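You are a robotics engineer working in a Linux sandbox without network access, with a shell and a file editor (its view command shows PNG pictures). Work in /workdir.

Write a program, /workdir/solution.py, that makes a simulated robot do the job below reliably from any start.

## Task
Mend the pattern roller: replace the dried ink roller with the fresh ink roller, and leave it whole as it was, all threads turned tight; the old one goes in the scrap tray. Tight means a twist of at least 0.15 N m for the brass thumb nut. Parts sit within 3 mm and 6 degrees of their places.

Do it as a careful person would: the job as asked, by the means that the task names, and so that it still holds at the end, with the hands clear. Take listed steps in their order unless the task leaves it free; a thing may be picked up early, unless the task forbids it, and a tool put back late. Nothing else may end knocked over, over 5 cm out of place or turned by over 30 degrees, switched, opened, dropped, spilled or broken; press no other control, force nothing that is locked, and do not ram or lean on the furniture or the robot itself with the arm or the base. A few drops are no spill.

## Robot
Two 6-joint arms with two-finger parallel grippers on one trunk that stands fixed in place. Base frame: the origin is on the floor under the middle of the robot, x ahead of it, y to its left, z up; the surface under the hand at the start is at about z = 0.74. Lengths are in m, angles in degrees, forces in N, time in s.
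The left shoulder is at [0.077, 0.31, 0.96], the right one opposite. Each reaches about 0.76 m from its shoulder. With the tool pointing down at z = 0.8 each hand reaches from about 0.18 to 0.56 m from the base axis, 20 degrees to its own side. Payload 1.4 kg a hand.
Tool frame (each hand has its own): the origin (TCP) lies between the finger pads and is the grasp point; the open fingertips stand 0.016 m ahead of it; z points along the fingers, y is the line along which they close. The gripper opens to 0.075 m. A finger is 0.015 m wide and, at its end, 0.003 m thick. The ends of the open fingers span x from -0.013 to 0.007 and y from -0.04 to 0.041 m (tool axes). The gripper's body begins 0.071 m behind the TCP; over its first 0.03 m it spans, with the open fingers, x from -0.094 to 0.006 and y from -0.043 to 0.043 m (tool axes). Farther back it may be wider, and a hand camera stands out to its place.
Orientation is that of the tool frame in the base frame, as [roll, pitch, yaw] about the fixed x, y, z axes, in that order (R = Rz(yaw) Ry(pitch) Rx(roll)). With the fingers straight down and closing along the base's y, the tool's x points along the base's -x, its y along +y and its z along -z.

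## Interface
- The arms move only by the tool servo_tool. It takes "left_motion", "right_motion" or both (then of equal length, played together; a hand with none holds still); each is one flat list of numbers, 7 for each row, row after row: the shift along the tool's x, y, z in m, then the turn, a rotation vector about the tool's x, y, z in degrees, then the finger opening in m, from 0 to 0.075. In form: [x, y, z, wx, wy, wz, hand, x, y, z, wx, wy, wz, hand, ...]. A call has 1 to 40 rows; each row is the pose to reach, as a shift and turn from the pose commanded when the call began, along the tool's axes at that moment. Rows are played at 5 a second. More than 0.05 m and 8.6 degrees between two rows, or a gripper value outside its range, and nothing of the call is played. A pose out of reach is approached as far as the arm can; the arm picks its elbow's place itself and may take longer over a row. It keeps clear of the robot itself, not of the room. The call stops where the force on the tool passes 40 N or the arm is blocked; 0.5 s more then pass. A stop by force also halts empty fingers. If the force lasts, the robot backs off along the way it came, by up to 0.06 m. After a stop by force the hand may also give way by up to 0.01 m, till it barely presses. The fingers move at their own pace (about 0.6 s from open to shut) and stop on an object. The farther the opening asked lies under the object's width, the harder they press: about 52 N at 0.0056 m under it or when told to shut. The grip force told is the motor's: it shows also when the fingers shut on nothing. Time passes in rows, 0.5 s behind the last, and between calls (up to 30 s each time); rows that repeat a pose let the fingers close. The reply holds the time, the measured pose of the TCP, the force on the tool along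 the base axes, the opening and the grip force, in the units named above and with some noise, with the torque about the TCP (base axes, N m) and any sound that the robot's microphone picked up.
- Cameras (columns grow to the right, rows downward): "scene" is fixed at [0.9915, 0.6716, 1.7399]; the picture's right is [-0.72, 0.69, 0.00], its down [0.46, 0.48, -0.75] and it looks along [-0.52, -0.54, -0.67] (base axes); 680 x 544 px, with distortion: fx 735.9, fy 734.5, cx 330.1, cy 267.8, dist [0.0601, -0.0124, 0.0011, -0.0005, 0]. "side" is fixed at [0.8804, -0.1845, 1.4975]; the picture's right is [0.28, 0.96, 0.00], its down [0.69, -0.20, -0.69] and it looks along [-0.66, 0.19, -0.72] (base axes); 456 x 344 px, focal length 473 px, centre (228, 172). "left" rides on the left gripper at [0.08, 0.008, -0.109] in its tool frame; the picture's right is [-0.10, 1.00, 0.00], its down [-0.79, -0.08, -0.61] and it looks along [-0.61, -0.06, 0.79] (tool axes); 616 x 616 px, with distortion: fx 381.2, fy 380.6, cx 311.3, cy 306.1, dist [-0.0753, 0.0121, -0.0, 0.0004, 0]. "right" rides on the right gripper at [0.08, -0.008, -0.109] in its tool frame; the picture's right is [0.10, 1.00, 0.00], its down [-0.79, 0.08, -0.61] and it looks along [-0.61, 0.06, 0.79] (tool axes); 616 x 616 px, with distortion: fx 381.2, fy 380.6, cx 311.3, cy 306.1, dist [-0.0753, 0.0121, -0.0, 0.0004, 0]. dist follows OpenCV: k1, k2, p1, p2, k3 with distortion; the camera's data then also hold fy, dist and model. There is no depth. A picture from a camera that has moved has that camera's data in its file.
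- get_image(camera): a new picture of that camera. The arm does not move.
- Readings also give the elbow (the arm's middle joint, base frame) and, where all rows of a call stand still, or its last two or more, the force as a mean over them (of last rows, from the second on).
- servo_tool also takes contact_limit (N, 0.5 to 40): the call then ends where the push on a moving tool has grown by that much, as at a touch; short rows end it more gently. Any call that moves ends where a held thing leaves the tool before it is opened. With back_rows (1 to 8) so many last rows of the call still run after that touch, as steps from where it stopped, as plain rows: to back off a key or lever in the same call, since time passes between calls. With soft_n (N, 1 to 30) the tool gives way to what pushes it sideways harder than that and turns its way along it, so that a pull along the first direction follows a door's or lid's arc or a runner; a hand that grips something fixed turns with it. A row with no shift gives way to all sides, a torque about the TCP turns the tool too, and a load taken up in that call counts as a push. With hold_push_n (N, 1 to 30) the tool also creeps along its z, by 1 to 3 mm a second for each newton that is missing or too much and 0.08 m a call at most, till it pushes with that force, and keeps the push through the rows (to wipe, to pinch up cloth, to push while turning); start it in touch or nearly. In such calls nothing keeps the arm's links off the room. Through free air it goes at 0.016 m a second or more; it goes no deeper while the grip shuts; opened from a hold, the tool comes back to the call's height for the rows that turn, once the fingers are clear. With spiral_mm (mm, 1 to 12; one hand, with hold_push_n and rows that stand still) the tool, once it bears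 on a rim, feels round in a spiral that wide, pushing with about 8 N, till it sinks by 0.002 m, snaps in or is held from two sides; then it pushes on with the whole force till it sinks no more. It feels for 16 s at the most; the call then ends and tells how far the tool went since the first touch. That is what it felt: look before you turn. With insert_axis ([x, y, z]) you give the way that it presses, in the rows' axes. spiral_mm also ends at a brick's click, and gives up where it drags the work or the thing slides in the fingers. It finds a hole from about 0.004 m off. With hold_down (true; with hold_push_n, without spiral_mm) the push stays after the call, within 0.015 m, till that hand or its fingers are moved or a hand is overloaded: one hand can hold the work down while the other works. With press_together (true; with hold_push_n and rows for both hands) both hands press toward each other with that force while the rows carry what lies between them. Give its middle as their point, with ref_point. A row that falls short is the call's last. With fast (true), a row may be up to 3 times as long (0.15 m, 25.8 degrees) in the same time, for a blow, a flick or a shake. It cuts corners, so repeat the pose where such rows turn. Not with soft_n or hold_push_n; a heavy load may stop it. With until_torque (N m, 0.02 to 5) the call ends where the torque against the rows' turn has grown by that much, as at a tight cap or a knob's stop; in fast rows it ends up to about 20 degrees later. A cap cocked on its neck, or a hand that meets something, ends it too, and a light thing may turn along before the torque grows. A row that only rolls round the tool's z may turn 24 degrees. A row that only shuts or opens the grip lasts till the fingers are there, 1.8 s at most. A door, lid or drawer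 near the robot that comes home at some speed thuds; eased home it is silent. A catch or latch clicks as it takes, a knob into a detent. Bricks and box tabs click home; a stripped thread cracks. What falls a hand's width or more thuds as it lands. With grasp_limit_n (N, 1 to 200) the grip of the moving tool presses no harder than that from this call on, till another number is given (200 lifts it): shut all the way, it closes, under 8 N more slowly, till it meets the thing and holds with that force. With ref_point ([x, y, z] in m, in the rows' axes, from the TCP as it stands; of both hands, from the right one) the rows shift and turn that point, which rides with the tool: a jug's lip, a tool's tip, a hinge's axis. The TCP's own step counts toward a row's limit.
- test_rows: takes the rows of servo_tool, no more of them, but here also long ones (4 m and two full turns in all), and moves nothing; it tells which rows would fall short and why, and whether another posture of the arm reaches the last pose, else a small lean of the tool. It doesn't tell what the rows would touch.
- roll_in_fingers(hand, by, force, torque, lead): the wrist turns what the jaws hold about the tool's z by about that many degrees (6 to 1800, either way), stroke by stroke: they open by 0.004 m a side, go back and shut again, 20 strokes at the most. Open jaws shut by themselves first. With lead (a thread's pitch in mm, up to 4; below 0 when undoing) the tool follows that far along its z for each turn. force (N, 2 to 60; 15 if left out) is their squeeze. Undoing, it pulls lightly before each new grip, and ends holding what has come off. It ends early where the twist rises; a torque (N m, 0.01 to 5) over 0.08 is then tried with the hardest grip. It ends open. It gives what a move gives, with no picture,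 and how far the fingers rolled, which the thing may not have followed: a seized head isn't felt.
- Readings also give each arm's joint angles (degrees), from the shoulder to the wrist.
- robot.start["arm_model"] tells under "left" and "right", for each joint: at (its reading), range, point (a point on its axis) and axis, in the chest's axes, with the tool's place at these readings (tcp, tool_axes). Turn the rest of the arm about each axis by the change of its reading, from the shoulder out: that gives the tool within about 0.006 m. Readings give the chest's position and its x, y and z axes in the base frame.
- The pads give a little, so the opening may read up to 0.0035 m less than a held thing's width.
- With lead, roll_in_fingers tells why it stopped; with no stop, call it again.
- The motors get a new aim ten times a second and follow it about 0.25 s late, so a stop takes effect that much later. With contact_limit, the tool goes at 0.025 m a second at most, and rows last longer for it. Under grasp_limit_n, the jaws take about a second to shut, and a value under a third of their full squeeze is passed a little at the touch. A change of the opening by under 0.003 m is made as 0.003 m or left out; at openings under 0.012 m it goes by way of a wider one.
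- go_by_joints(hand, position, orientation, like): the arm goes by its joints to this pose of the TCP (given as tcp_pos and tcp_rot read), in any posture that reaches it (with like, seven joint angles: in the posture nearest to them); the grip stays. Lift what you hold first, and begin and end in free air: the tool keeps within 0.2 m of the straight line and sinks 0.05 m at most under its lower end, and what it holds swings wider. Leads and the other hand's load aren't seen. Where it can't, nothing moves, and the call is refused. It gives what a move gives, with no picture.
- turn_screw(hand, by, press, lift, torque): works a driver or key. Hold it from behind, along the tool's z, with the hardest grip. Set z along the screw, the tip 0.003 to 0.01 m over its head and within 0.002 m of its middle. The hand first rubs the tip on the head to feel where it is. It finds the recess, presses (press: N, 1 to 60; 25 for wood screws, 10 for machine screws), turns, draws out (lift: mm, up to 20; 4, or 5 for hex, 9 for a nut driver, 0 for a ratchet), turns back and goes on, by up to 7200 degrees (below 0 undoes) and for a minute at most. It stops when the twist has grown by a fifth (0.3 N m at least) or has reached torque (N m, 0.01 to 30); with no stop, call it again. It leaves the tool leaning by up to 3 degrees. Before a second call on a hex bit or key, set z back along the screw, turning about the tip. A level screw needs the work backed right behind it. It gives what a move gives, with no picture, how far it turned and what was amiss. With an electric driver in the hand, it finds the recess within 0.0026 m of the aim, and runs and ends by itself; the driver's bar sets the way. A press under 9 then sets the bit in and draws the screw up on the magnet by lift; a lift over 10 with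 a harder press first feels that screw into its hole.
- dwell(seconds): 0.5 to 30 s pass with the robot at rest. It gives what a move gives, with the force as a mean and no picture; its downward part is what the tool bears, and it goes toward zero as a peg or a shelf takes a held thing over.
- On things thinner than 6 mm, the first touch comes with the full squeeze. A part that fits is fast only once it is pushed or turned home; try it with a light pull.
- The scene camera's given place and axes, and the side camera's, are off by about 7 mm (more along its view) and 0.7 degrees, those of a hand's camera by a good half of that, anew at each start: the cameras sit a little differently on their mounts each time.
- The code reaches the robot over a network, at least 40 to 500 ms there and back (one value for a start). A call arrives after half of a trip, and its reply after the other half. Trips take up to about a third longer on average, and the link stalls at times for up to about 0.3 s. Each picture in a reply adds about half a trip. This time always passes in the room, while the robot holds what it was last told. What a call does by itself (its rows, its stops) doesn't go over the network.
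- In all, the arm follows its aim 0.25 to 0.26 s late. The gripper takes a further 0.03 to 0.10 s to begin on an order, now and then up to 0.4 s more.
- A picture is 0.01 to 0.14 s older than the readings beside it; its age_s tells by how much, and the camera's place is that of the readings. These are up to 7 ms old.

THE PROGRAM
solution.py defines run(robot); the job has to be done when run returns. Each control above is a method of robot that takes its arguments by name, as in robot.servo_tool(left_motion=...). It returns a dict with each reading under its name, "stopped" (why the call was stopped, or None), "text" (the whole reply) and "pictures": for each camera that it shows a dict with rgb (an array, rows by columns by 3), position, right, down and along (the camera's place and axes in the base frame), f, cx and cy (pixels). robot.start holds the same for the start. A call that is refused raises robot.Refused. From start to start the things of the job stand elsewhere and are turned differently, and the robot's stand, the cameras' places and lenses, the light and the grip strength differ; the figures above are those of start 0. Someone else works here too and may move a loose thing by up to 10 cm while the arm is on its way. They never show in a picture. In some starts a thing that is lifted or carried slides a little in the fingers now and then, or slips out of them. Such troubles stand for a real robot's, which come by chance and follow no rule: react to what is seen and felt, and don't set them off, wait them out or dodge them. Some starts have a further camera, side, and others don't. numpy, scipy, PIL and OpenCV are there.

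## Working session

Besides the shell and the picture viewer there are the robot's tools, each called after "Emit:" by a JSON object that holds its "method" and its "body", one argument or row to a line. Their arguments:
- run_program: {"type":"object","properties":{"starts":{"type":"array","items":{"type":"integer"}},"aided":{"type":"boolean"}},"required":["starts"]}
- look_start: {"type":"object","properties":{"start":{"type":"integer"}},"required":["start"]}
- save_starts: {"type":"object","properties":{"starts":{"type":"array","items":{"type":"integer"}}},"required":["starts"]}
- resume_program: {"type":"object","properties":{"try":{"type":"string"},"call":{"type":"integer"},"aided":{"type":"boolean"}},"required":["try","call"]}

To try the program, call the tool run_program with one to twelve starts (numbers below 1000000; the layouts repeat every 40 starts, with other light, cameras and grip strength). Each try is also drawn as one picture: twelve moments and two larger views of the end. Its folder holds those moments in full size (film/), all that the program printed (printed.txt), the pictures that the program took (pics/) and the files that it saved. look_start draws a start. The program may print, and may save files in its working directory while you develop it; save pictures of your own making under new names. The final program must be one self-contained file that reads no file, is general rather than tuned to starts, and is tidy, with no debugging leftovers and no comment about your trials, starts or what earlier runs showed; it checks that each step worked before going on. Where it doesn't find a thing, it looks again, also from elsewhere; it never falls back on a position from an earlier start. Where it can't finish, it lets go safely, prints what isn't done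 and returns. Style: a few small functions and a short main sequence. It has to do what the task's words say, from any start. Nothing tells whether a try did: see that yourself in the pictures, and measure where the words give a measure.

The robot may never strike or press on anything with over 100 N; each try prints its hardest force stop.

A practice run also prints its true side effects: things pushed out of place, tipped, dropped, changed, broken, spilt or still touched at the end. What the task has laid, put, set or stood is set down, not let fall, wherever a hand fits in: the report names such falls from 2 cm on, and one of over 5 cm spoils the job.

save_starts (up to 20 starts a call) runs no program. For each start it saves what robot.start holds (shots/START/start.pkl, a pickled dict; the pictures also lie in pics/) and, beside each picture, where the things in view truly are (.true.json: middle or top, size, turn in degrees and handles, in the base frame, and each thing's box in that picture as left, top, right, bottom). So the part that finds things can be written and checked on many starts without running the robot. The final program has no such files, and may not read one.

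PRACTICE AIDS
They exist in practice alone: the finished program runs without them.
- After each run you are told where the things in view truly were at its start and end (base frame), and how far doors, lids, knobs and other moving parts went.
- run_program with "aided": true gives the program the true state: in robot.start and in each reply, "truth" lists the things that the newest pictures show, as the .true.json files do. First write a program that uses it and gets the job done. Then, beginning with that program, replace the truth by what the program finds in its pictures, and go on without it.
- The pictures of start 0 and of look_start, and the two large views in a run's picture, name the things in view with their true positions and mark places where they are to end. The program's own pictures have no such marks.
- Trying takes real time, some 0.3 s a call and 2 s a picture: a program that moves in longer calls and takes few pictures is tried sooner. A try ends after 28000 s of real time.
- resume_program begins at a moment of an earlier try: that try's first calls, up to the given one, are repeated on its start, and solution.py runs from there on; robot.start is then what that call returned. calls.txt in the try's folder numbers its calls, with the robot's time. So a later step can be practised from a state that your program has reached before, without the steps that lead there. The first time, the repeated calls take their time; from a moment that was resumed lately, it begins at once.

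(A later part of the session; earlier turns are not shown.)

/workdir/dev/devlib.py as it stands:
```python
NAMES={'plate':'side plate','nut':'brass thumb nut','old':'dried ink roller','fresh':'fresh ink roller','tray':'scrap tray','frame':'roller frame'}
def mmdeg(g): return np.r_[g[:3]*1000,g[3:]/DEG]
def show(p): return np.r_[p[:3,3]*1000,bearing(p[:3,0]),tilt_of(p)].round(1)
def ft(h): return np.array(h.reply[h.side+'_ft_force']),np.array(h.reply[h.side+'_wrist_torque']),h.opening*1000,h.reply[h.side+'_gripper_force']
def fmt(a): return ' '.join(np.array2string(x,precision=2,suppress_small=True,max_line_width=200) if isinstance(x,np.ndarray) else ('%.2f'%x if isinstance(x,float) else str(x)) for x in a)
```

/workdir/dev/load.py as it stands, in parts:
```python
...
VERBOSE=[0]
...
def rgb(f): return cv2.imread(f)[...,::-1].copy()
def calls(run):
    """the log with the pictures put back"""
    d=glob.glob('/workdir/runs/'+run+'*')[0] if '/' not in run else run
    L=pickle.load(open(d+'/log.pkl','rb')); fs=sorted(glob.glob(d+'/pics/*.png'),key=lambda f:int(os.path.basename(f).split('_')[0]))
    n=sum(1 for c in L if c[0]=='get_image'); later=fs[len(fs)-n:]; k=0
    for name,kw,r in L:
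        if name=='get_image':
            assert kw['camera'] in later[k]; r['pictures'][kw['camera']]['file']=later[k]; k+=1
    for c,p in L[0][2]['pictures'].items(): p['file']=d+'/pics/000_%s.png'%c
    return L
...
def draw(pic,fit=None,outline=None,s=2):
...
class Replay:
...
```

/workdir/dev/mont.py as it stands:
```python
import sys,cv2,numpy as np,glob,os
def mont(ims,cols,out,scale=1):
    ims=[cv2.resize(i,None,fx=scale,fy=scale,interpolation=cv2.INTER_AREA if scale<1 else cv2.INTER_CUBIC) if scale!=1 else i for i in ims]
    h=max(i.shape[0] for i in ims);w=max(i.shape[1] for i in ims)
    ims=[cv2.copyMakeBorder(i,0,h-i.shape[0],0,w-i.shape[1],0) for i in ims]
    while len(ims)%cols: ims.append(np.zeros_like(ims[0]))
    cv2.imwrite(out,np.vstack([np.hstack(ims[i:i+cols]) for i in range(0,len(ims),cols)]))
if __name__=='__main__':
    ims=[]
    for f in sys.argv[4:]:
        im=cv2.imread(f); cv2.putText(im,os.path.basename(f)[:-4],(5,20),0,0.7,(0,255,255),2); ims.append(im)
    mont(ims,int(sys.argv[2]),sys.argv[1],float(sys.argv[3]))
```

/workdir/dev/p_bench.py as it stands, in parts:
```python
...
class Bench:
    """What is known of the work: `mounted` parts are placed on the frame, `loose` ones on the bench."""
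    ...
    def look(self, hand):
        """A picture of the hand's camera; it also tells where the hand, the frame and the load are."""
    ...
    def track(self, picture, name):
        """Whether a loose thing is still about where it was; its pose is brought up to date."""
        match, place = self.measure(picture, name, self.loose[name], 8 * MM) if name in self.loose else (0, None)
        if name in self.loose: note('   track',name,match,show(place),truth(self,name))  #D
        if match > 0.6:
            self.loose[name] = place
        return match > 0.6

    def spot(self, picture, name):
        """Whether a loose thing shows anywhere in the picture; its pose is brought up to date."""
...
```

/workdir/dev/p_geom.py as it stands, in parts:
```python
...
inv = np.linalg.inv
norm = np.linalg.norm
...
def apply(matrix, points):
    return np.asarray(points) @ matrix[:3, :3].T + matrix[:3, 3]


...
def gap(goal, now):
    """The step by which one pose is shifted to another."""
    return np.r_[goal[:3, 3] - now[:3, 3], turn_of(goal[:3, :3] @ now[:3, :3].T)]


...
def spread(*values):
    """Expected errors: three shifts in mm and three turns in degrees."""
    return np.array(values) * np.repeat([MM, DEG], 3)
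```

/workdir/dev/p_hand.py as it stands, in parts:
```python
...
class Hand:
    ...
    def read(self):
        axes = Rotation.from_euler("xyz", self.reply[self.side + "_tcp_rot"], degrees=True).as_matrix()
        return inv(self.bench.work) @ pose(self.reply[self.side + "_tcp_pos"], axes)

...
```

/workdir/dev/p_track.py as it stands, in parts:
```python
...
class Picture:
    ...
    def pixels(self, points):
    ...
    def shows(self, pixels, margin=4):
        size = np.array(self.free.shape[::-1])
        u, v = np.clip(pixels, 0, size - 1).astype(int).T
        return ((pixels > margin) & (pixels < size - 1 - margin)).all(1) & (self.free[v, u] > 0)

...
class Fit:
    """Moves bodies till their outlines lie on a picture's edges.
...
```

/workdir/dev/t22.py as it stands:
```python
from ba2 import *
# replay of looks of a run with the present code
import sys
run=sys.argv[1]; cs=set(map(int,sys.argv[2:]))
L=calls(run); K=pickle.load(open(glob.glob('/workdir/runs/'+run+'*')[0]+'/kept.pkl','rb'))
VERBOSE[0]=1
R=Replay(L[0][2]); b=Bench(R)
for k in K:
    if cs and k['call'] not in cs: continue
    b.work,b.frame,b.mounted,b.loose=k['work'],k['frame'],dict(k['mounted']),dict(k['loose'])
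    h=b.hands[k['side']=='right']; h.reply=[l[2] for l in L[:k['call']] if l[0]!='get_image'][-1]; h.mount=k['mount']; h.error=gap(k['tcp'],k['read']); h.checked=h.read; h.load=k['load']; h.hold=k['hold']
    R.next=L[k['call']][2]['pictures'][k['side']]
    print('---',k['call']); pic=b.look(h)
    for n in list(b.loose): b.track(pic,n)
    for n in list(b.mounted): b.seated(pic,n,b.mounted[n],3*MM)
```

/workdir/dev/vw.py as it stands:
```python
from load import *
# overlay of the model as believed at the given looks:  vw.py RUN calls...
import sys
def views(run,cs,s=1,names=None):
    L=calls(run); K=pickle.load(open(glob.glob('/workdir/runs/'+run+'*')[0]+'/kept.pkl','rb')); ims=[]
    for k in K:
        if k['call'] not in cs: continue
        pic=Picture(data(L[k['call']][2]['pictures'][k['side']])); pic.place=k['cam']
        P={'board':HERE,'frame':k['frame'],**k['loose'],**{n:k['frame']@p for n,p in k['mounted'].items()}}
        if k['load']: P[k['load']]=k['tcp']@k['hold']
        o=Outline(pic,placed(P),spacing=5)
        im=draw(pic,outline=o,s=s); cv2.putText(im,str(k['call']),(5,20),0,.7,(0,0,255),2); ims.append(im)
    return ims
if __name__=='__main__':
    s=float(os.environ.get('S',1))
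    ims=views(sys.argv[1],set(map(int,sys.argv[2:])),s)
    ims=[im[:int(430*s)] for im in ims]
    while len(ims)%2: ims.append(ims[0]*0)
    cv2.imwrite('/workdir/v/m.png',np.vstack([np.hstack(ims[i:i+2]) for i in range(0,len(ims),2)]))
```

View /workdir/v/m.png

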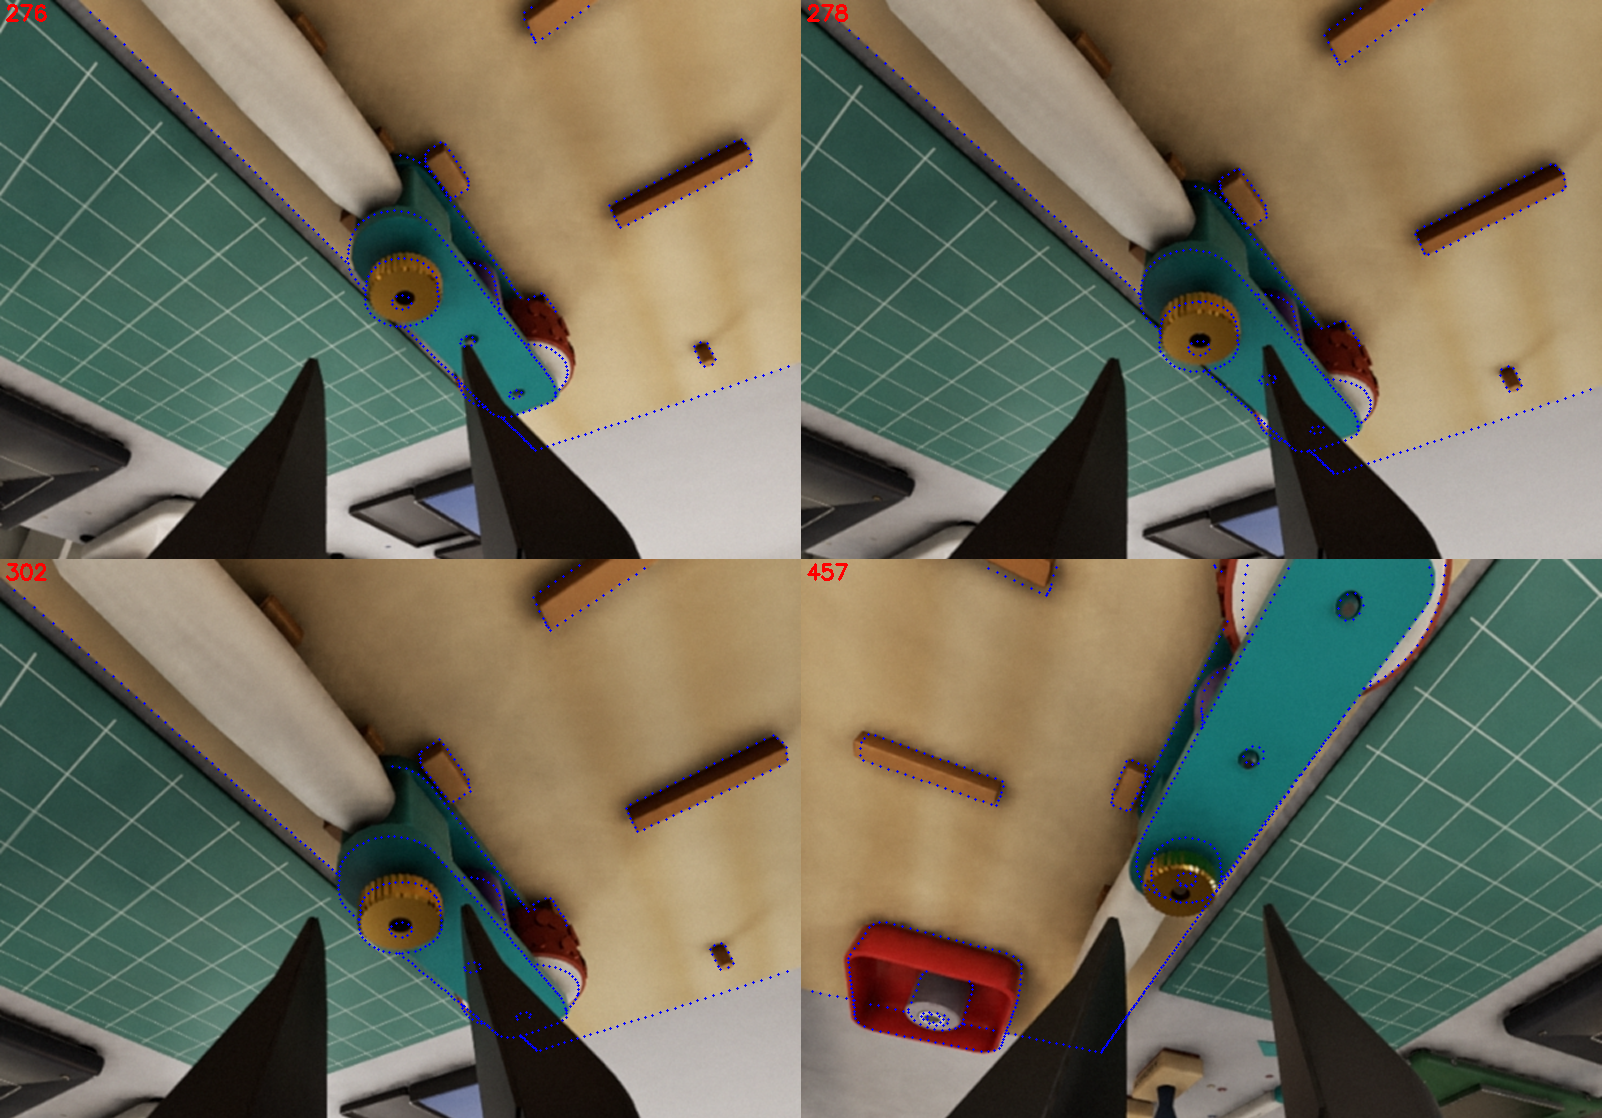

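```bash
cd /workdir/dev; cat > t24.py <<'EOF'
from load import *
import sys
run=sys.argv[1]; cs=list(map(int,sys.argv[2:]))
L=calls(run); K=pickle.load(open(glob.glob('/workdir/runs/'+run+'*')[0]+'/kept.pkl','rb'))
VERBOSE[0]=1
R=Replay(L[0][2]); b=Bench(R); ims=[]
fits=[]
_F=Fit.__init__
def init(s,*a,**k): _F(s,*a,**k); fits.append(s)
Fit.__init__=init
for i,k in enumerate(K):
    if k['call'] not in cs: continue
    b.work,b.frame,b.mounted,b.loose=k['work'],K[i-1]['frame'],dict(k['mounted']),dict(k['loose'])
    h=b.hands[k['side']=='right']; h.reply=[l[2] for l in L[:k['call']] if l[0]!='get_image'][-1]; h.mount=k['mount']; h.error=gap(k['tcp'],k['read']); h.checked=h.read; h.load=k['load']; h.hold=k['hold']
    R.next=L[k['call']][2]['pictures'][k['side']]
    print('---',k['call']); pic=b.look(h)
    im=draw(pic,fits[-1],s=4); c=(pic.pixels(np.array([0,0,.03]))*4).astype(int)
    x=np.clip(c[0]-400,0,im.shape[1]-800); y=np.clip(c[1]-480,0,im.shape[0]-900)
    ims.append(im[y:y+900,x:x+800])
cv2.imwrite('/workdir/v/m.png',np.hstack(ims))
EOF
python3 t24.py 015_start3 276 278
```

```text
--- 276
   fit 1.00 0.86 546
look left [-9.74 19.08 -2.99  1.33  0.66  0.99] pinch [  5.9  -43.79  89.36] frame [0.13 0.45 0.04]
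--- 278
   fit 1.00 0.74 509
look left [-10.83  18.38  -2.81   1.38   0.57   0.81] pinch [  4.83 -42.52  70.31] frame [ 2.38  2.24 -0.08]
```

View /workdir/v/m.png

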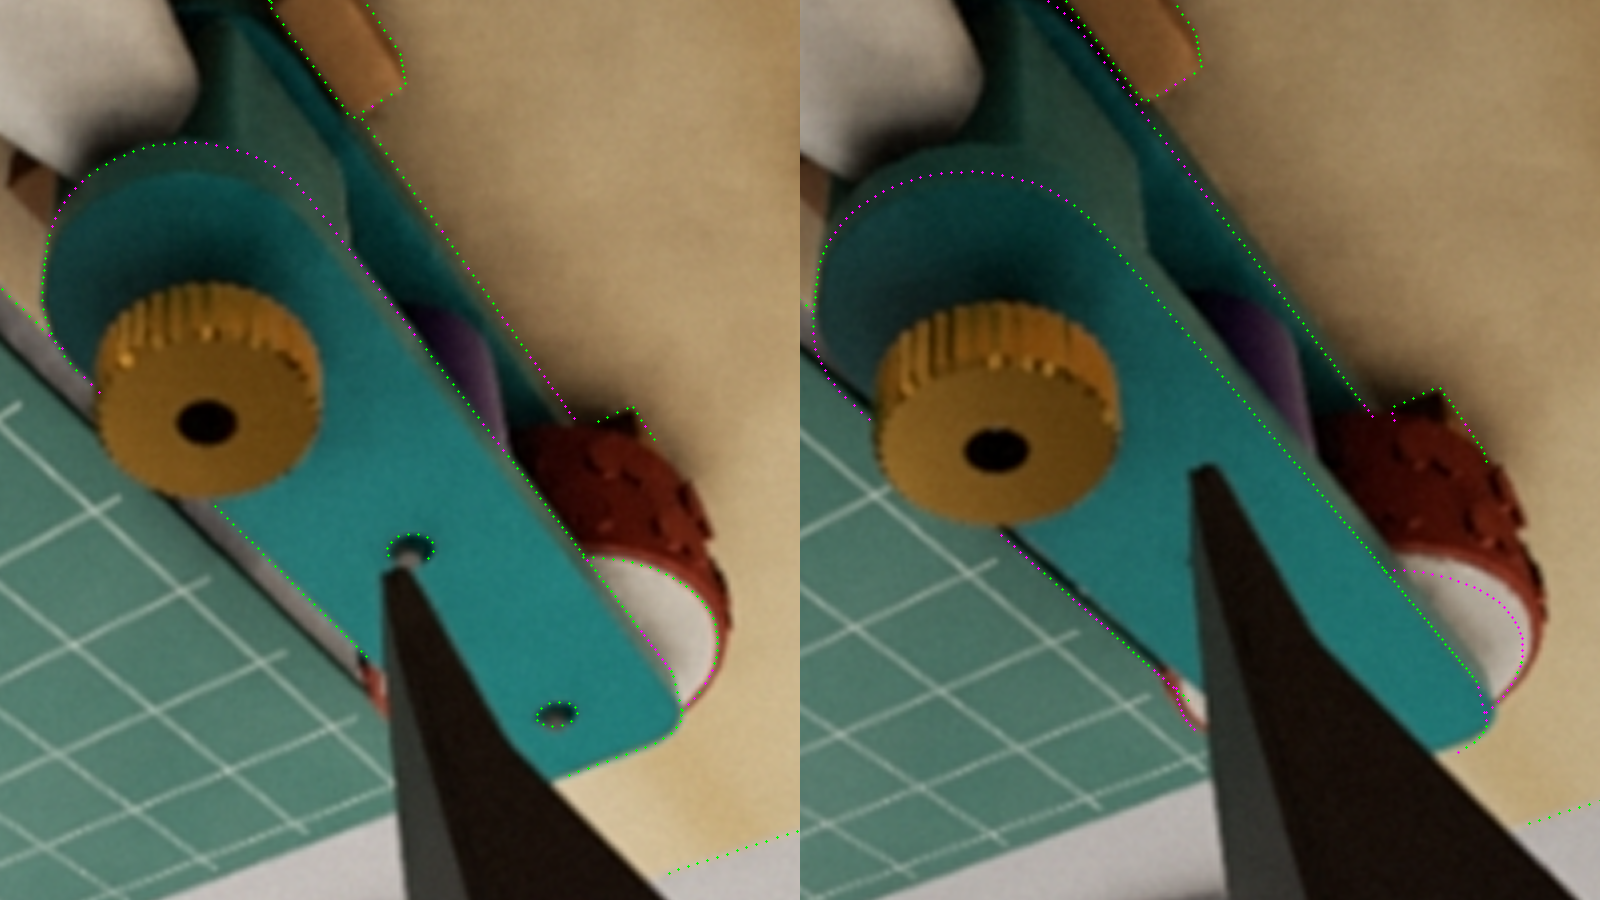

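```bash
cd /workdir; grep -v -e '   fit' -e ' twist' runs/015_start23/notes.txt | tail -32 | cut -c1-230; echo; grep -v -e '   fit' -e ' twist' runs/015_start18/notes.txt | tail -52 | cut -c1-200
```

```text
122 274s look left [-12.74  18.56  -3.18   2.21   0.25  -2.24] pinch [ -1.88 -44.75  56.78] frame [-0.19 -0.48 -0.27]
124 278s gripped nut [-0.5 -0.2 -0.6] [-0.01  0.    0.02] 22.80 22.20
125 278s look left [-12.76  18.29  -2.85   2.23   0.18  -2.3 ] pinch [ -0.02 -45.7   58.83] frame [-0.2  -0.56 -0.24]
125 278s hold nut [-0.37  0.45 -5.2 ]
128 281s    load nut 1.00 1.00 81 [ 0.15 -0.5   0.06  0.02  1.11 -0.01] tilt 1.22
128 281s    lifted? 0.64 [-0.03  0.12  0.76] T(-1,-44,59 -88/0) T(-1,-48,26 -90/0)
133 289s    load nut 0.98 0.99 79 [-0.05 -0.01 -0.04 -0.02  0.04  0.  ] tilt 0.45
133 289s look left [-14.53  18.63  -3.25   1.84  -1.07  -2.71] pinch [ -52.28 -109.95   36.35] frame [-0.4   0.17 -0.  ]
135 294s    short ["stopped in row 8 (left hand): the force on the tool changed by as much as was asked; the commanded pose now lies on the row's line, as far along as th"] [0.  0.1 1.4] [ 0.    0.01 -0.03] 22.80 22.20
135 294s down [ -50.4 -109.9    6.4   -0.5    0.3]
138 298s look left [-14.15  19.34  -4.64   1.9   -1.04  -2.66] pinch [ -49.94 -109.39   42.21] frame [-0.57  0.07 -0.11]
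138 298s    track nut 0.87 [ -49.5 -109.3    5.    64.9    0. ] T(-50,-108,5 -88/0)
139 298s    track fresh 0.86 [-182.3  155.5   10.4    1.    87.1] T(-186,155,6 89/90)
139 298s    track tray 0.75 [ -77.  -218.3   12.     0.1    0. ] T(-75,-216,12 -90/0)
139 298s plan plate right [90.  15.   5.5 15.   0. ] put 90.00 15.00 [-90.  -30.   10.7   0.    0. ] (46,)
143 312s look right [-15.87  10.06  -3.61   0.33   2.09  -2.9 ] pinch [ 0.2  -7.11 80.21] frame [-0.9  -0.1  -0.02]
145 316s look right [-15.95  10.25  -4.02   0.35   2.21  -2.8 ] pinch [ 0.11 -3.58 53.65] frame [-0.89 -0.16 -0.06]
147 319s look right [-16.42  10.56  -3.68   0.44   2.1   -2.78] pinch [ 0.36 -3.25 40.9 ] frame [-0.88 -0.15 -0.03]
151 326s gripped plate [-0.4  0.1  0.3] [-0.01 -0.02 -0.02] 31.50 28.10
152 326s look right [-15.96  10.1   -4.25   0.26   2.17  -2.8 ] pinch [ 0.35 -2.14 41.43] frame [ 0.32  0.16 -0.13]
152 326s hold plate [-0.03  2.3  -2.43]
155 330s    load plate 0.82 0.77 245 [-0.02  0.   -0.03 -0.05 -0.05  0.04] tilt 0.16
155 330s    lifted? 0.81 [ 0.9  -0.21 -0.54] T(0,-2,44 -90/0) T(0,-48,26 -90/0)
157 335s    short ['stopped in row 10 (right hand): the held thing left the tool; the commanded pose is now the measured one'] [ 1.3  1.8 -0.7] [-0.01 -0.01 -0.02] 0.00 0.00
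157 335s SLIP plate T(-87,-34,11 -89/0)
160 339s look right [-17.37  11.29  -3.69  -0.03   2.    -2.82] pinch [-89.41 -33.06  96.14] frame [ 0.26 -0.04 -0.27]
160 339s    track plate 0 [-90.4 -35.   59.3   1.2   2.3] T(-87,-34,11 -89/0)
163 350s look left [-13.26  19.14  -3.36   1.42  -1.28  -2.64] pinch [-67.87 -32.75 150.35] frame [ 0.37 -0.32 -0.12]
163 350s    spot plate 0.90 [   0.5  -34.2    2.6 -175.9    8.4] T(-87,-34,11 -89/0)
164 350s    track fresh 0.86 [-182.5  155.7   10.4    0.9   87.5] T(-186,155,6 89/90)
164 350s    track tray 1.00 [ -76.8 -218.2   12.    -0.2    0. ] T(-75,-216,12 -90/0)
168 362s real time 570.61

109 253s hold nut [ 0.82 -0.33 -3.87]
112 257s    load nut 0.99 0.99 70 [-1.02 -0.05 -0.77  0.08  0.04 -0.01] tilt 0.09
112 257s    lifted? 0.73 [-0.58  0.37  1.15] T(1,-44,58 83/0) T(1,-48,26 -89/0)
117 265s    load nut 0.92 0.93 66 [ 0.04  0.04 -0.19  0.09 -0.14 -0.03] tilt 0.30
117 265s look left [-6.26  4.87 -4.64  1.15  0.78 -1.13] pinch [ -50.52 -109.21   33.18] frame [-0.25  0.89  0.42]
119 270s    short ["stopped in row 8 (left hand): the force on the tool changed by as much as was asked; the commanded pose now lies on the row's line, as far along as th"] [-1.6  0.2  1.8] [-0.02 -0.
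119 270s down [ -48.6 -109.8    5.4    0.7    0.1]
122 274s look left [-6.14  4.97 -5.48  1.25  0.74 -1.13] pinch [ -50.49 -108.17   39.71] frame [-0.27  0.67  0.28]
122 274s    track nut 0.86 [ -50.3 -109.9    5.  -152.1    0. ] T(-50,-109,5 83/0)
123 274s    track fresh 0.89 [ 49.9 -17.    8.5  -4.3  15.9] T(51,-17,10 -109/16)
123 274s    track tray 0.97 [-121.7   82.2   12.    29.1    0. ] T(-119,82,12 -61/0)
123 274s plan plate right [90.  15.   5.5 15.   0. ] put 90.00 15.00 [-90.  -30.   10.7   0.    0. ] (46,)
128 289s look right [-9.01 -2.42 -3.56 -0.05 -0.74 -0.53] pinch [ 0.89 -4.12 84.34] frame [-0.28  0.18  0.57]
130 293s look right [-9.34 -2.44 -3.38 -0.04 -0.77 -0.48] pinch [ 0.21 -4.2  58.6 ] frame [-0.37  0.27  0.6 ]
132 296s look right [-9.25 -2.62 -3.28 -0.12 -0.78 -0.45] pinch [-0.29 -4.39 43.8 ] frame [-0.41  0.23  0.57]
135 302s gripped plate [1.5 1.3 2.4] [ 0.05  0.02 -0.03] 31.50 31.20
136 302s look right [-9.47 -2.51 -3.25 -0.22 -0.93 -0.39] pinch [ 0.59 -1.59 42.52] frame [0.46 0.69 0.74]
136 302s hold plate [-0.14  2.27 -3.52]
139 306s    load plate 0.78 0.77 205 [-0.01  0.02  0.2  -0.08 -0.12  0.04] tilt 0.09
139 306s    lifted? 0.56 [-0.44  0.47  2.16] T(1,-1,43 -89/1) T(1,-48,26 -90/0)
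142 312s    short ['stopped in row 6 (right hand): the held thing left the tool; the commanded pose is now the measured one'] [ 0.2  1.1 -0.4] [0.03 0.02 0.  ] 0.00 19.40
142 312s SLIP plate T(-44,-18,3 -88/0)
145 317s look right [-10.38   0.55  -3.26  -0.46  -0.82  -0.43] pinch [-70.9  -26.89  98.67] frame [-0.08  1.82  0.35]
145 317s    track plate 0 [-69.6 -41.4  65.6  -1.6  22.6] T(-44,-18,3 -88/0)
148 328s look left [-6.62  2.89 -1.4   0.32  0.98 -0.87] pinch [-57.66 -28.87 138.2 ] frame [0.44 0.69 0.7 ]
148 328s    spot plate 0.98 [-44.5 -15.3   3.    2.1   0. ] T(-44,-18,3 -88/0)
149 328s    track fresh 0.89 [ 51.  -17.2   8.7   0.6  14.9] T(51,-17,10 -109/16)
149 328s    track tray 0.91 [-121.3   82.3   12.    28.9    0. ] T(-119,82,12 -61/0)
149 328s plan old left [-90.  15.   5.  15.   0.] put -90.00 15.00 [-119.8   81.7   17.     0.     0. ] (46,)
152 337s look left [-7.73  1.55 -2.3   0.55  0.87 -1.17] pinch [ 1.27  1.69 60.74] frame [-0.04  0.32  0.67]
154 340s look left [-7.79  1.24 -2.39  0.64  0.87 -1.21] pinch [ 1.51  2.34 55.05] frame [-0.08  0.27  0.62]
156 344s look left [-7.22  1.98 -2.67  0.57  0.96 -1.15] pinch [ 2.87  4.39 21.17] frame [0.02 0.34 0.61]
161 354s gripped old [-1.5  2.1 -0.1] [-0.02  0.   -0.01] 28.30 19.40
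162 354s look left [-6.72  3.02 -2.73  0.61  0.98 -1.05] pinch [ 0.24  0.4  24.16] frame [-0.06  0.2   0.61]
162 354s hold old [-0.3  -0.2  -3.16]
165 357s    load old 0.42 0.36 65 [-0.71  0.09 -0.56  0.23 -0.27 -0.06] tilt 0.00
165 357s    lifted? 0.88 [0.63 0.73 0.73] T(0,0,29 -89/0) T(1,-48,26 -90/0)
170 368s    load old 0.70 0.71 109 [-0.58  0.14 -0.77  0.27 -0.17 -0.08] tilt 0.53
170 368s look left [-7.62  1.27 -1.9   0.52  1.04 -1.26] pinch [-118.87   81.72   43.67] frame [0.19 0.68 0.76]
170 368s    track tray 0.79 [-119.1   83.1   14.6   28.4    0.9] T(-119,82,12 -61/0)
172 370s    load old 0.71 0.70 110 [ 0.1   0.   -0.16  0.14 -0.04 -0.04] tilt 0.63
172 370s look left [-7.72  1.32 -2.24  0.53  1.13 -1.21] pinch [-118.12   84.94   43.4 ] frame [0.15 0.68 0.7 ]
174 375s    short ["stopped in row 8 (left hand): the force on the tool changed by as much as was asked; the commanded pose now lies on the row's line, as far along as th"] [-0.3  0.5  1.6] [-0.01  0.
174 375s down [-118.1   84.4   17.     0.8    0.3]
177 379s look left [-7.36  1.72 -2.16  0.61  0.97 -1.15] pinch [-116.77   85.4    53.09] frame [0.33 0.35 0.78]
177 379s    track old 0.54 [-117.5   87.5   20.2    9.7    0. ] T(-117,85,17 -89/0)
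180 386s look left [-10.15   1.17  -0.82  -0.03   0.41  -1.12] pinch [-107.08   86.29  138.5 ] frame [-0.04  0.33  0.94]
184 393s look left [-7.15  2.28 -1.51  0.21  0.81 -0.89] pinch [-44.88   5.06 136.79] frame [0.38 0.41 0.88]
184 393s    spot old 0.60 [  54.3   -9.1   10.7 -100.    79.8] T(-117,85,17 -89/0)
185 393s    track fresh 0.93 [ 50.5 -17.4   8.2   1.9  15.6] T(51,-17,10 -109/16)
185 393s    track tray 0.75 [-121.4   82.2   12.    28.6    0. ] T(-119,82,12 -61/0)
187 403s real time 643.49
```

```bash
cd /workdir/dev; python3 - <<'EOF'
from vw import *
a=views('015_start18',{165,177,180},1.3)+views('015_start23',{163},1.3)
a=[i[:560] for i in a]
print(len(a))
cv2.imwrite('/workdir/v/m.png',np.vstack([np.hstack(a[:2]),np.hstack((a+[a[0]*0])[2:4])]))
EOF
```

```text
3
```

View /workdir/v/m.png

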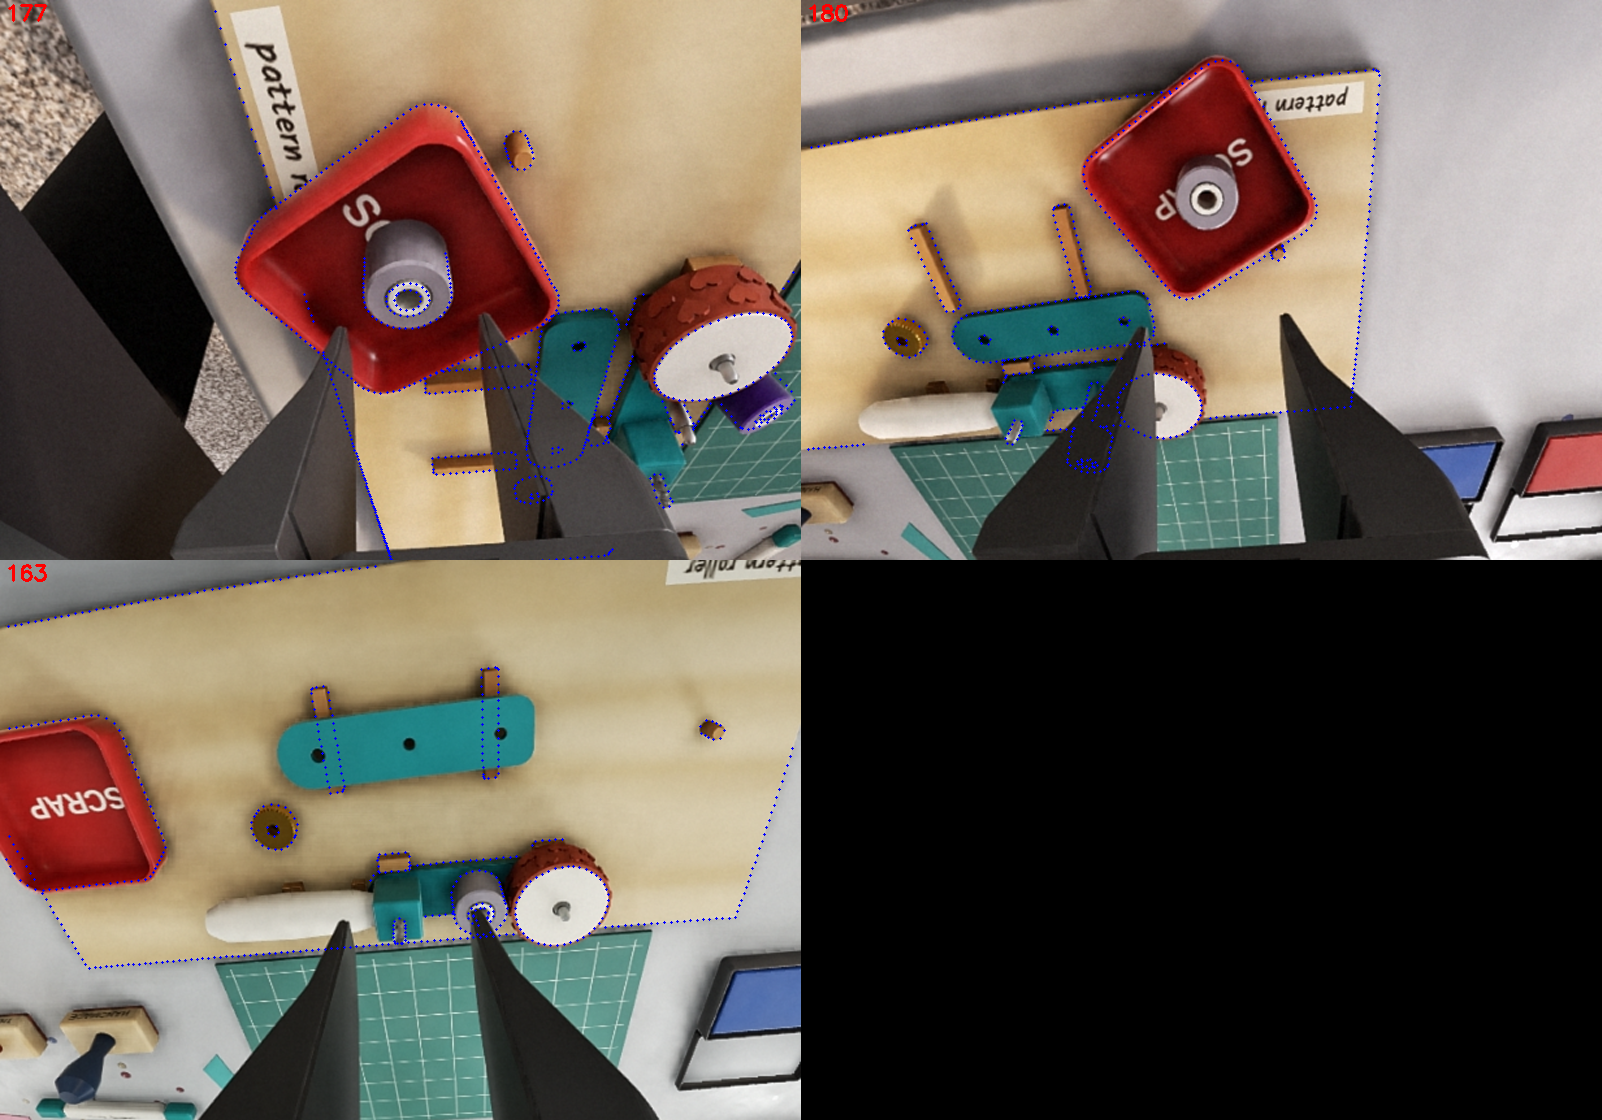

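```bash
cd /workdir/dev; cat > reg.py <<'EOF'
from load import *
# regression over recorded looks: reg.py MODE runs...   MODE: frame | spot | track
import sys
mode=sys.argv[1]; step=int(os.environ.get('STEP',1))
def TR(L,call):
    T={}
    for l in L[:call+1]:
        if isinstance(l[2],dict) and l[2].get('truth'): T={t['name']:t for t in l[2]['truth']}
    return T
for run in sys.argv[2:]:
    L=calls(run); K=pickle.load(open(glob.glob('/workdir/runs/'+run+'*')[0]+'/kept.pkl','rb'))
    c=[x for x in L[0][2]['truth'] if x['name']=='pattern roller board'][0]['centre']; W=np.array([c[0]+.06,c[1]+.051,.749])
    R=Replay(L[0][2]); b=Bench(R); out=[]; fits=[]
    _F=Fit.__init__
    def init(s,*a,**k): _F(s,*a,**k); fits.append(s)
    Fit.__init__=init
    for i,k in enumerate(K):
        if i%step: continue
        b.work,b.mounted,b.loose=k['work'],dict(k['mounted']),dict(k['loose'])
        if mode!='frame': b.frame=k['frame']
        h=b.hands[k['side']=='right']; h.reply=[l[2] for l in L[:k['call']] if l[0]!='get_image'][-1]; h.mount=k['mount']; h.error=gap(k['tcp'],k['read']); h.checked=h.read; h.load=k['load']; h.hold=k['hold']
        R.next=L[k['call']][2]['pictures'][k['side']]; T=TR(L,k['call']); del fits[:]
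        rng=np.random.default_rng(i); h.error=h.error+rng.normal(size=6)*spread(1,1,1,.3,.3,.3)
        pic=b.look(h)
        if mode=='frame':
            if 'roller frame' in T:
                t=(T['roller frame']['centre']-W)*1000; e=apply(b.frame,[0,-.048,0])*1000
                out.append((k['call'],e[0]-t[0],e[1]-t[1],fits[-1].match))
            continue
        for n in ('nut','plate','old','fresh','tray'):
            if n in b.mounted or n==h.load or NAMES[n] not in T: continue
            t=T[NAMES[n]]['centre']-W; px=pic.pixels(t[None]); vis=pic.shows(px,25)[0] and apply(inv(pic.place),t)[2]>0.02
            keep_=b.loose.get(n)
            if mode=='spot': b.loose.pop(n,None); ok=b.spot(pic,n)
            elif keep_ is None or not vis or norm(keep_[:3,3]-t)>.008: continue
            else: ok=b.track(pic,n)
            e=norm(b.loose[n][:3,3]-t)*1000 if ok else -1
            out.append((k['call'],n,vis,e))
            if keep_ is not None: b.loose[n]=keep_
            else: b.loose.pop(n,None)
    Fit.__init__=_F
    if mode=='frame':
        o=np.array(out); e=o[:,1:3]-np.median(o[:,1:3],0)
        print(run,'n',len(o),'bias',np.median(o[:,1:3],0),'sd',e.std(0),'match',np.percentile(o[:,3],[0,10,50]),'bad',[(int(r[0]),round(float(norm(x)),1)) for r,x in zip(o,e) if norm(x)>1.8][:14])
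    else:
        for n in ('nut','plate','old','fresh','tray'):
            o=[r for r in out if r[1]==n]
            if o: print(run,n,'vis',sum(r[2] for r in o),'miss',[r[0] for r in o if r[2] and r[3]<0][:12],'wrong',[(r[0],int(r[3])) for r in o if r[3]>6][:12],'med %.1f'%np.median([r[3] for r in o if 0<=r[3]<6] or [0]))
EOF
time (python3 reg.py frame 015_start1/ 015_start3 2>&1 | tail -5 & python3 reg.py frame 015_start18 015_start23 014 ; wait)
```

```text
    L=calls(run); K=pickle.load(open(glob.glob('/workdir/runs/'+run+'*')[0]+'/kept.pkl','rb'))
  File "/workdir/dev/load.py", line 17, in calls
    L=pickle.load(open(d+'/log.pkl','rb')); fs=sorted(glob.glob(d+'/pics/*.png'),key=lambda f:int(os.path.basename(f).split('_')[0]))
                  ~~~~^^^^^^^^^^^^^^^^^^^
FileNotFoundError: [Errno 2] No such file or directory: '015_start1//log.pkl'
015_start18 n 38 bias [-0.2   0.35] sd [0.44 0.44] match [0.59 0.72 0.81] bad []
015_start23 n 32 bias [ 0.17 -0.13] sd [0.42 0.23] match [0.58 0.7  0.79] bad []
014 n 8 bias [0.17 0.22] sd [0.36 0.34] match [0.73 0.79 0.85] bad []
real	0m14.085s
user	0m26.018s
sys	0m0.408s
```

```bash
cd /workdir/dev; python3 - <<'EOF'
s=open('load.py').read()
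s=s.replace("d=glob.glob('/workdir/runs/'+run+'*')[0] if '/' not in run else run","d=rundir(run)")
s=s.replace("def calls(run):","def rundir(run): return sorted(glob.glob('/workdir/runs/'+run+'*'),key=len)[0]\ndef calls(run):")
open('load.py','w').write(s)
for f in('reg.py','vw.py','t24.py','t22.py','ba2.py'):
    s=open(f).read().replace("glob.glob('/workdir/runs/'+run+'*')[0]","rundir(run)"); open(f,'w').write(s)
EOF
export OMP_NUM_THREADS=1 OPENBLAS_NUM_THREADS=1
time (python3 reg.py frame 015_start1 015_start3 & python3 reg.py frame 013 012_start0 012_start3 ; wait); time (python3 reg.py track 015_start1 015_start3 & python3 reg.py track 015_start18 015_start23 013; wait)
```

```text
015_start1 n 109 bias [-0.37  0.43] sd [0.52 0.43] match [0.67 0.72 0.86] bad []
015_start3 n 80 bias [-0.37  0.55] sd [0.32 0.61] match [0.58 0.73 0.86] bad []
013 n 54 bias [0.02 0.1 ] sd [0.09 0.05] match [0.87 0.9  0.92] bad []
012_start0 n 120 bias [0.28 0.23] sd [0.5  0.44] match [0.66 0.77 0.84] bad []
012_start3 n 53 bias [35.68 62.34] sd [17.43 29.86] match [0.24 0.32 0.42] bad [(5, 71.5), (10, 71.7), (13, 71.3), (15, 71.3), (22, 71.1), (28, 70.8), (34, 70.5), (40, 70.8), (46, 71.5), (52, 71.2), (58, 71.1), (65, 70.9), (71, 71.4), (77, 71.3)]
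015_start18 nut vis 4 miss [] wrong [] med 0.7
015_start18 plate vis 8 miss [] wrong [] med 2.7
015_start18 old vis 1 miss [177] wrong [] med 0.0
015_start18 fresh vis 34 miss [117, 122, 172, 177] wrong [] med 1.1
015_start18 tray vis 7 miss [148] wrong [] med 3.8
015_start23 nut vis 2 miss [] wrong [] med 1.1
015_start23 fresh vis 4 miss [] wrong [] med 1.5
015_start23 tray vis 1 miss [] wrong [] med 2.8
013 fresh vis 26 miss [] wrong [] med 0.5
015_start1 nut vis 15 miss [] wrong [] med 1.2
015_start1 plate vis 24 miss [] wrong [] med 1.8
015_start1 old vis 19 miss [286, 288, 291, 320, 333, 336] wrong [] med 2.9
015_start1 fresh vis 5 miss [] wrong [] med 1.4
015_start1 tray vis 26 miss [] wrong [(201, 7)] med 2.6
015_start3 nut vis 7 miss [] wrong [] med 1.2
015_start3 plate vis 17 miss [] wrong [] med 2.0
015_start3 old vis 6 miss [] wrong [] med 2.5
015_start3 fresh vis 7 miss [] wrong [] med 1.2
015_start3 tray vis 23 miss [] wrong [] med 4.1
real	0m37.751s
user	1m0.539s
sys	0m0.992s

real	0m54.872s
user	1m27.891s
sys	0m0.547s
```

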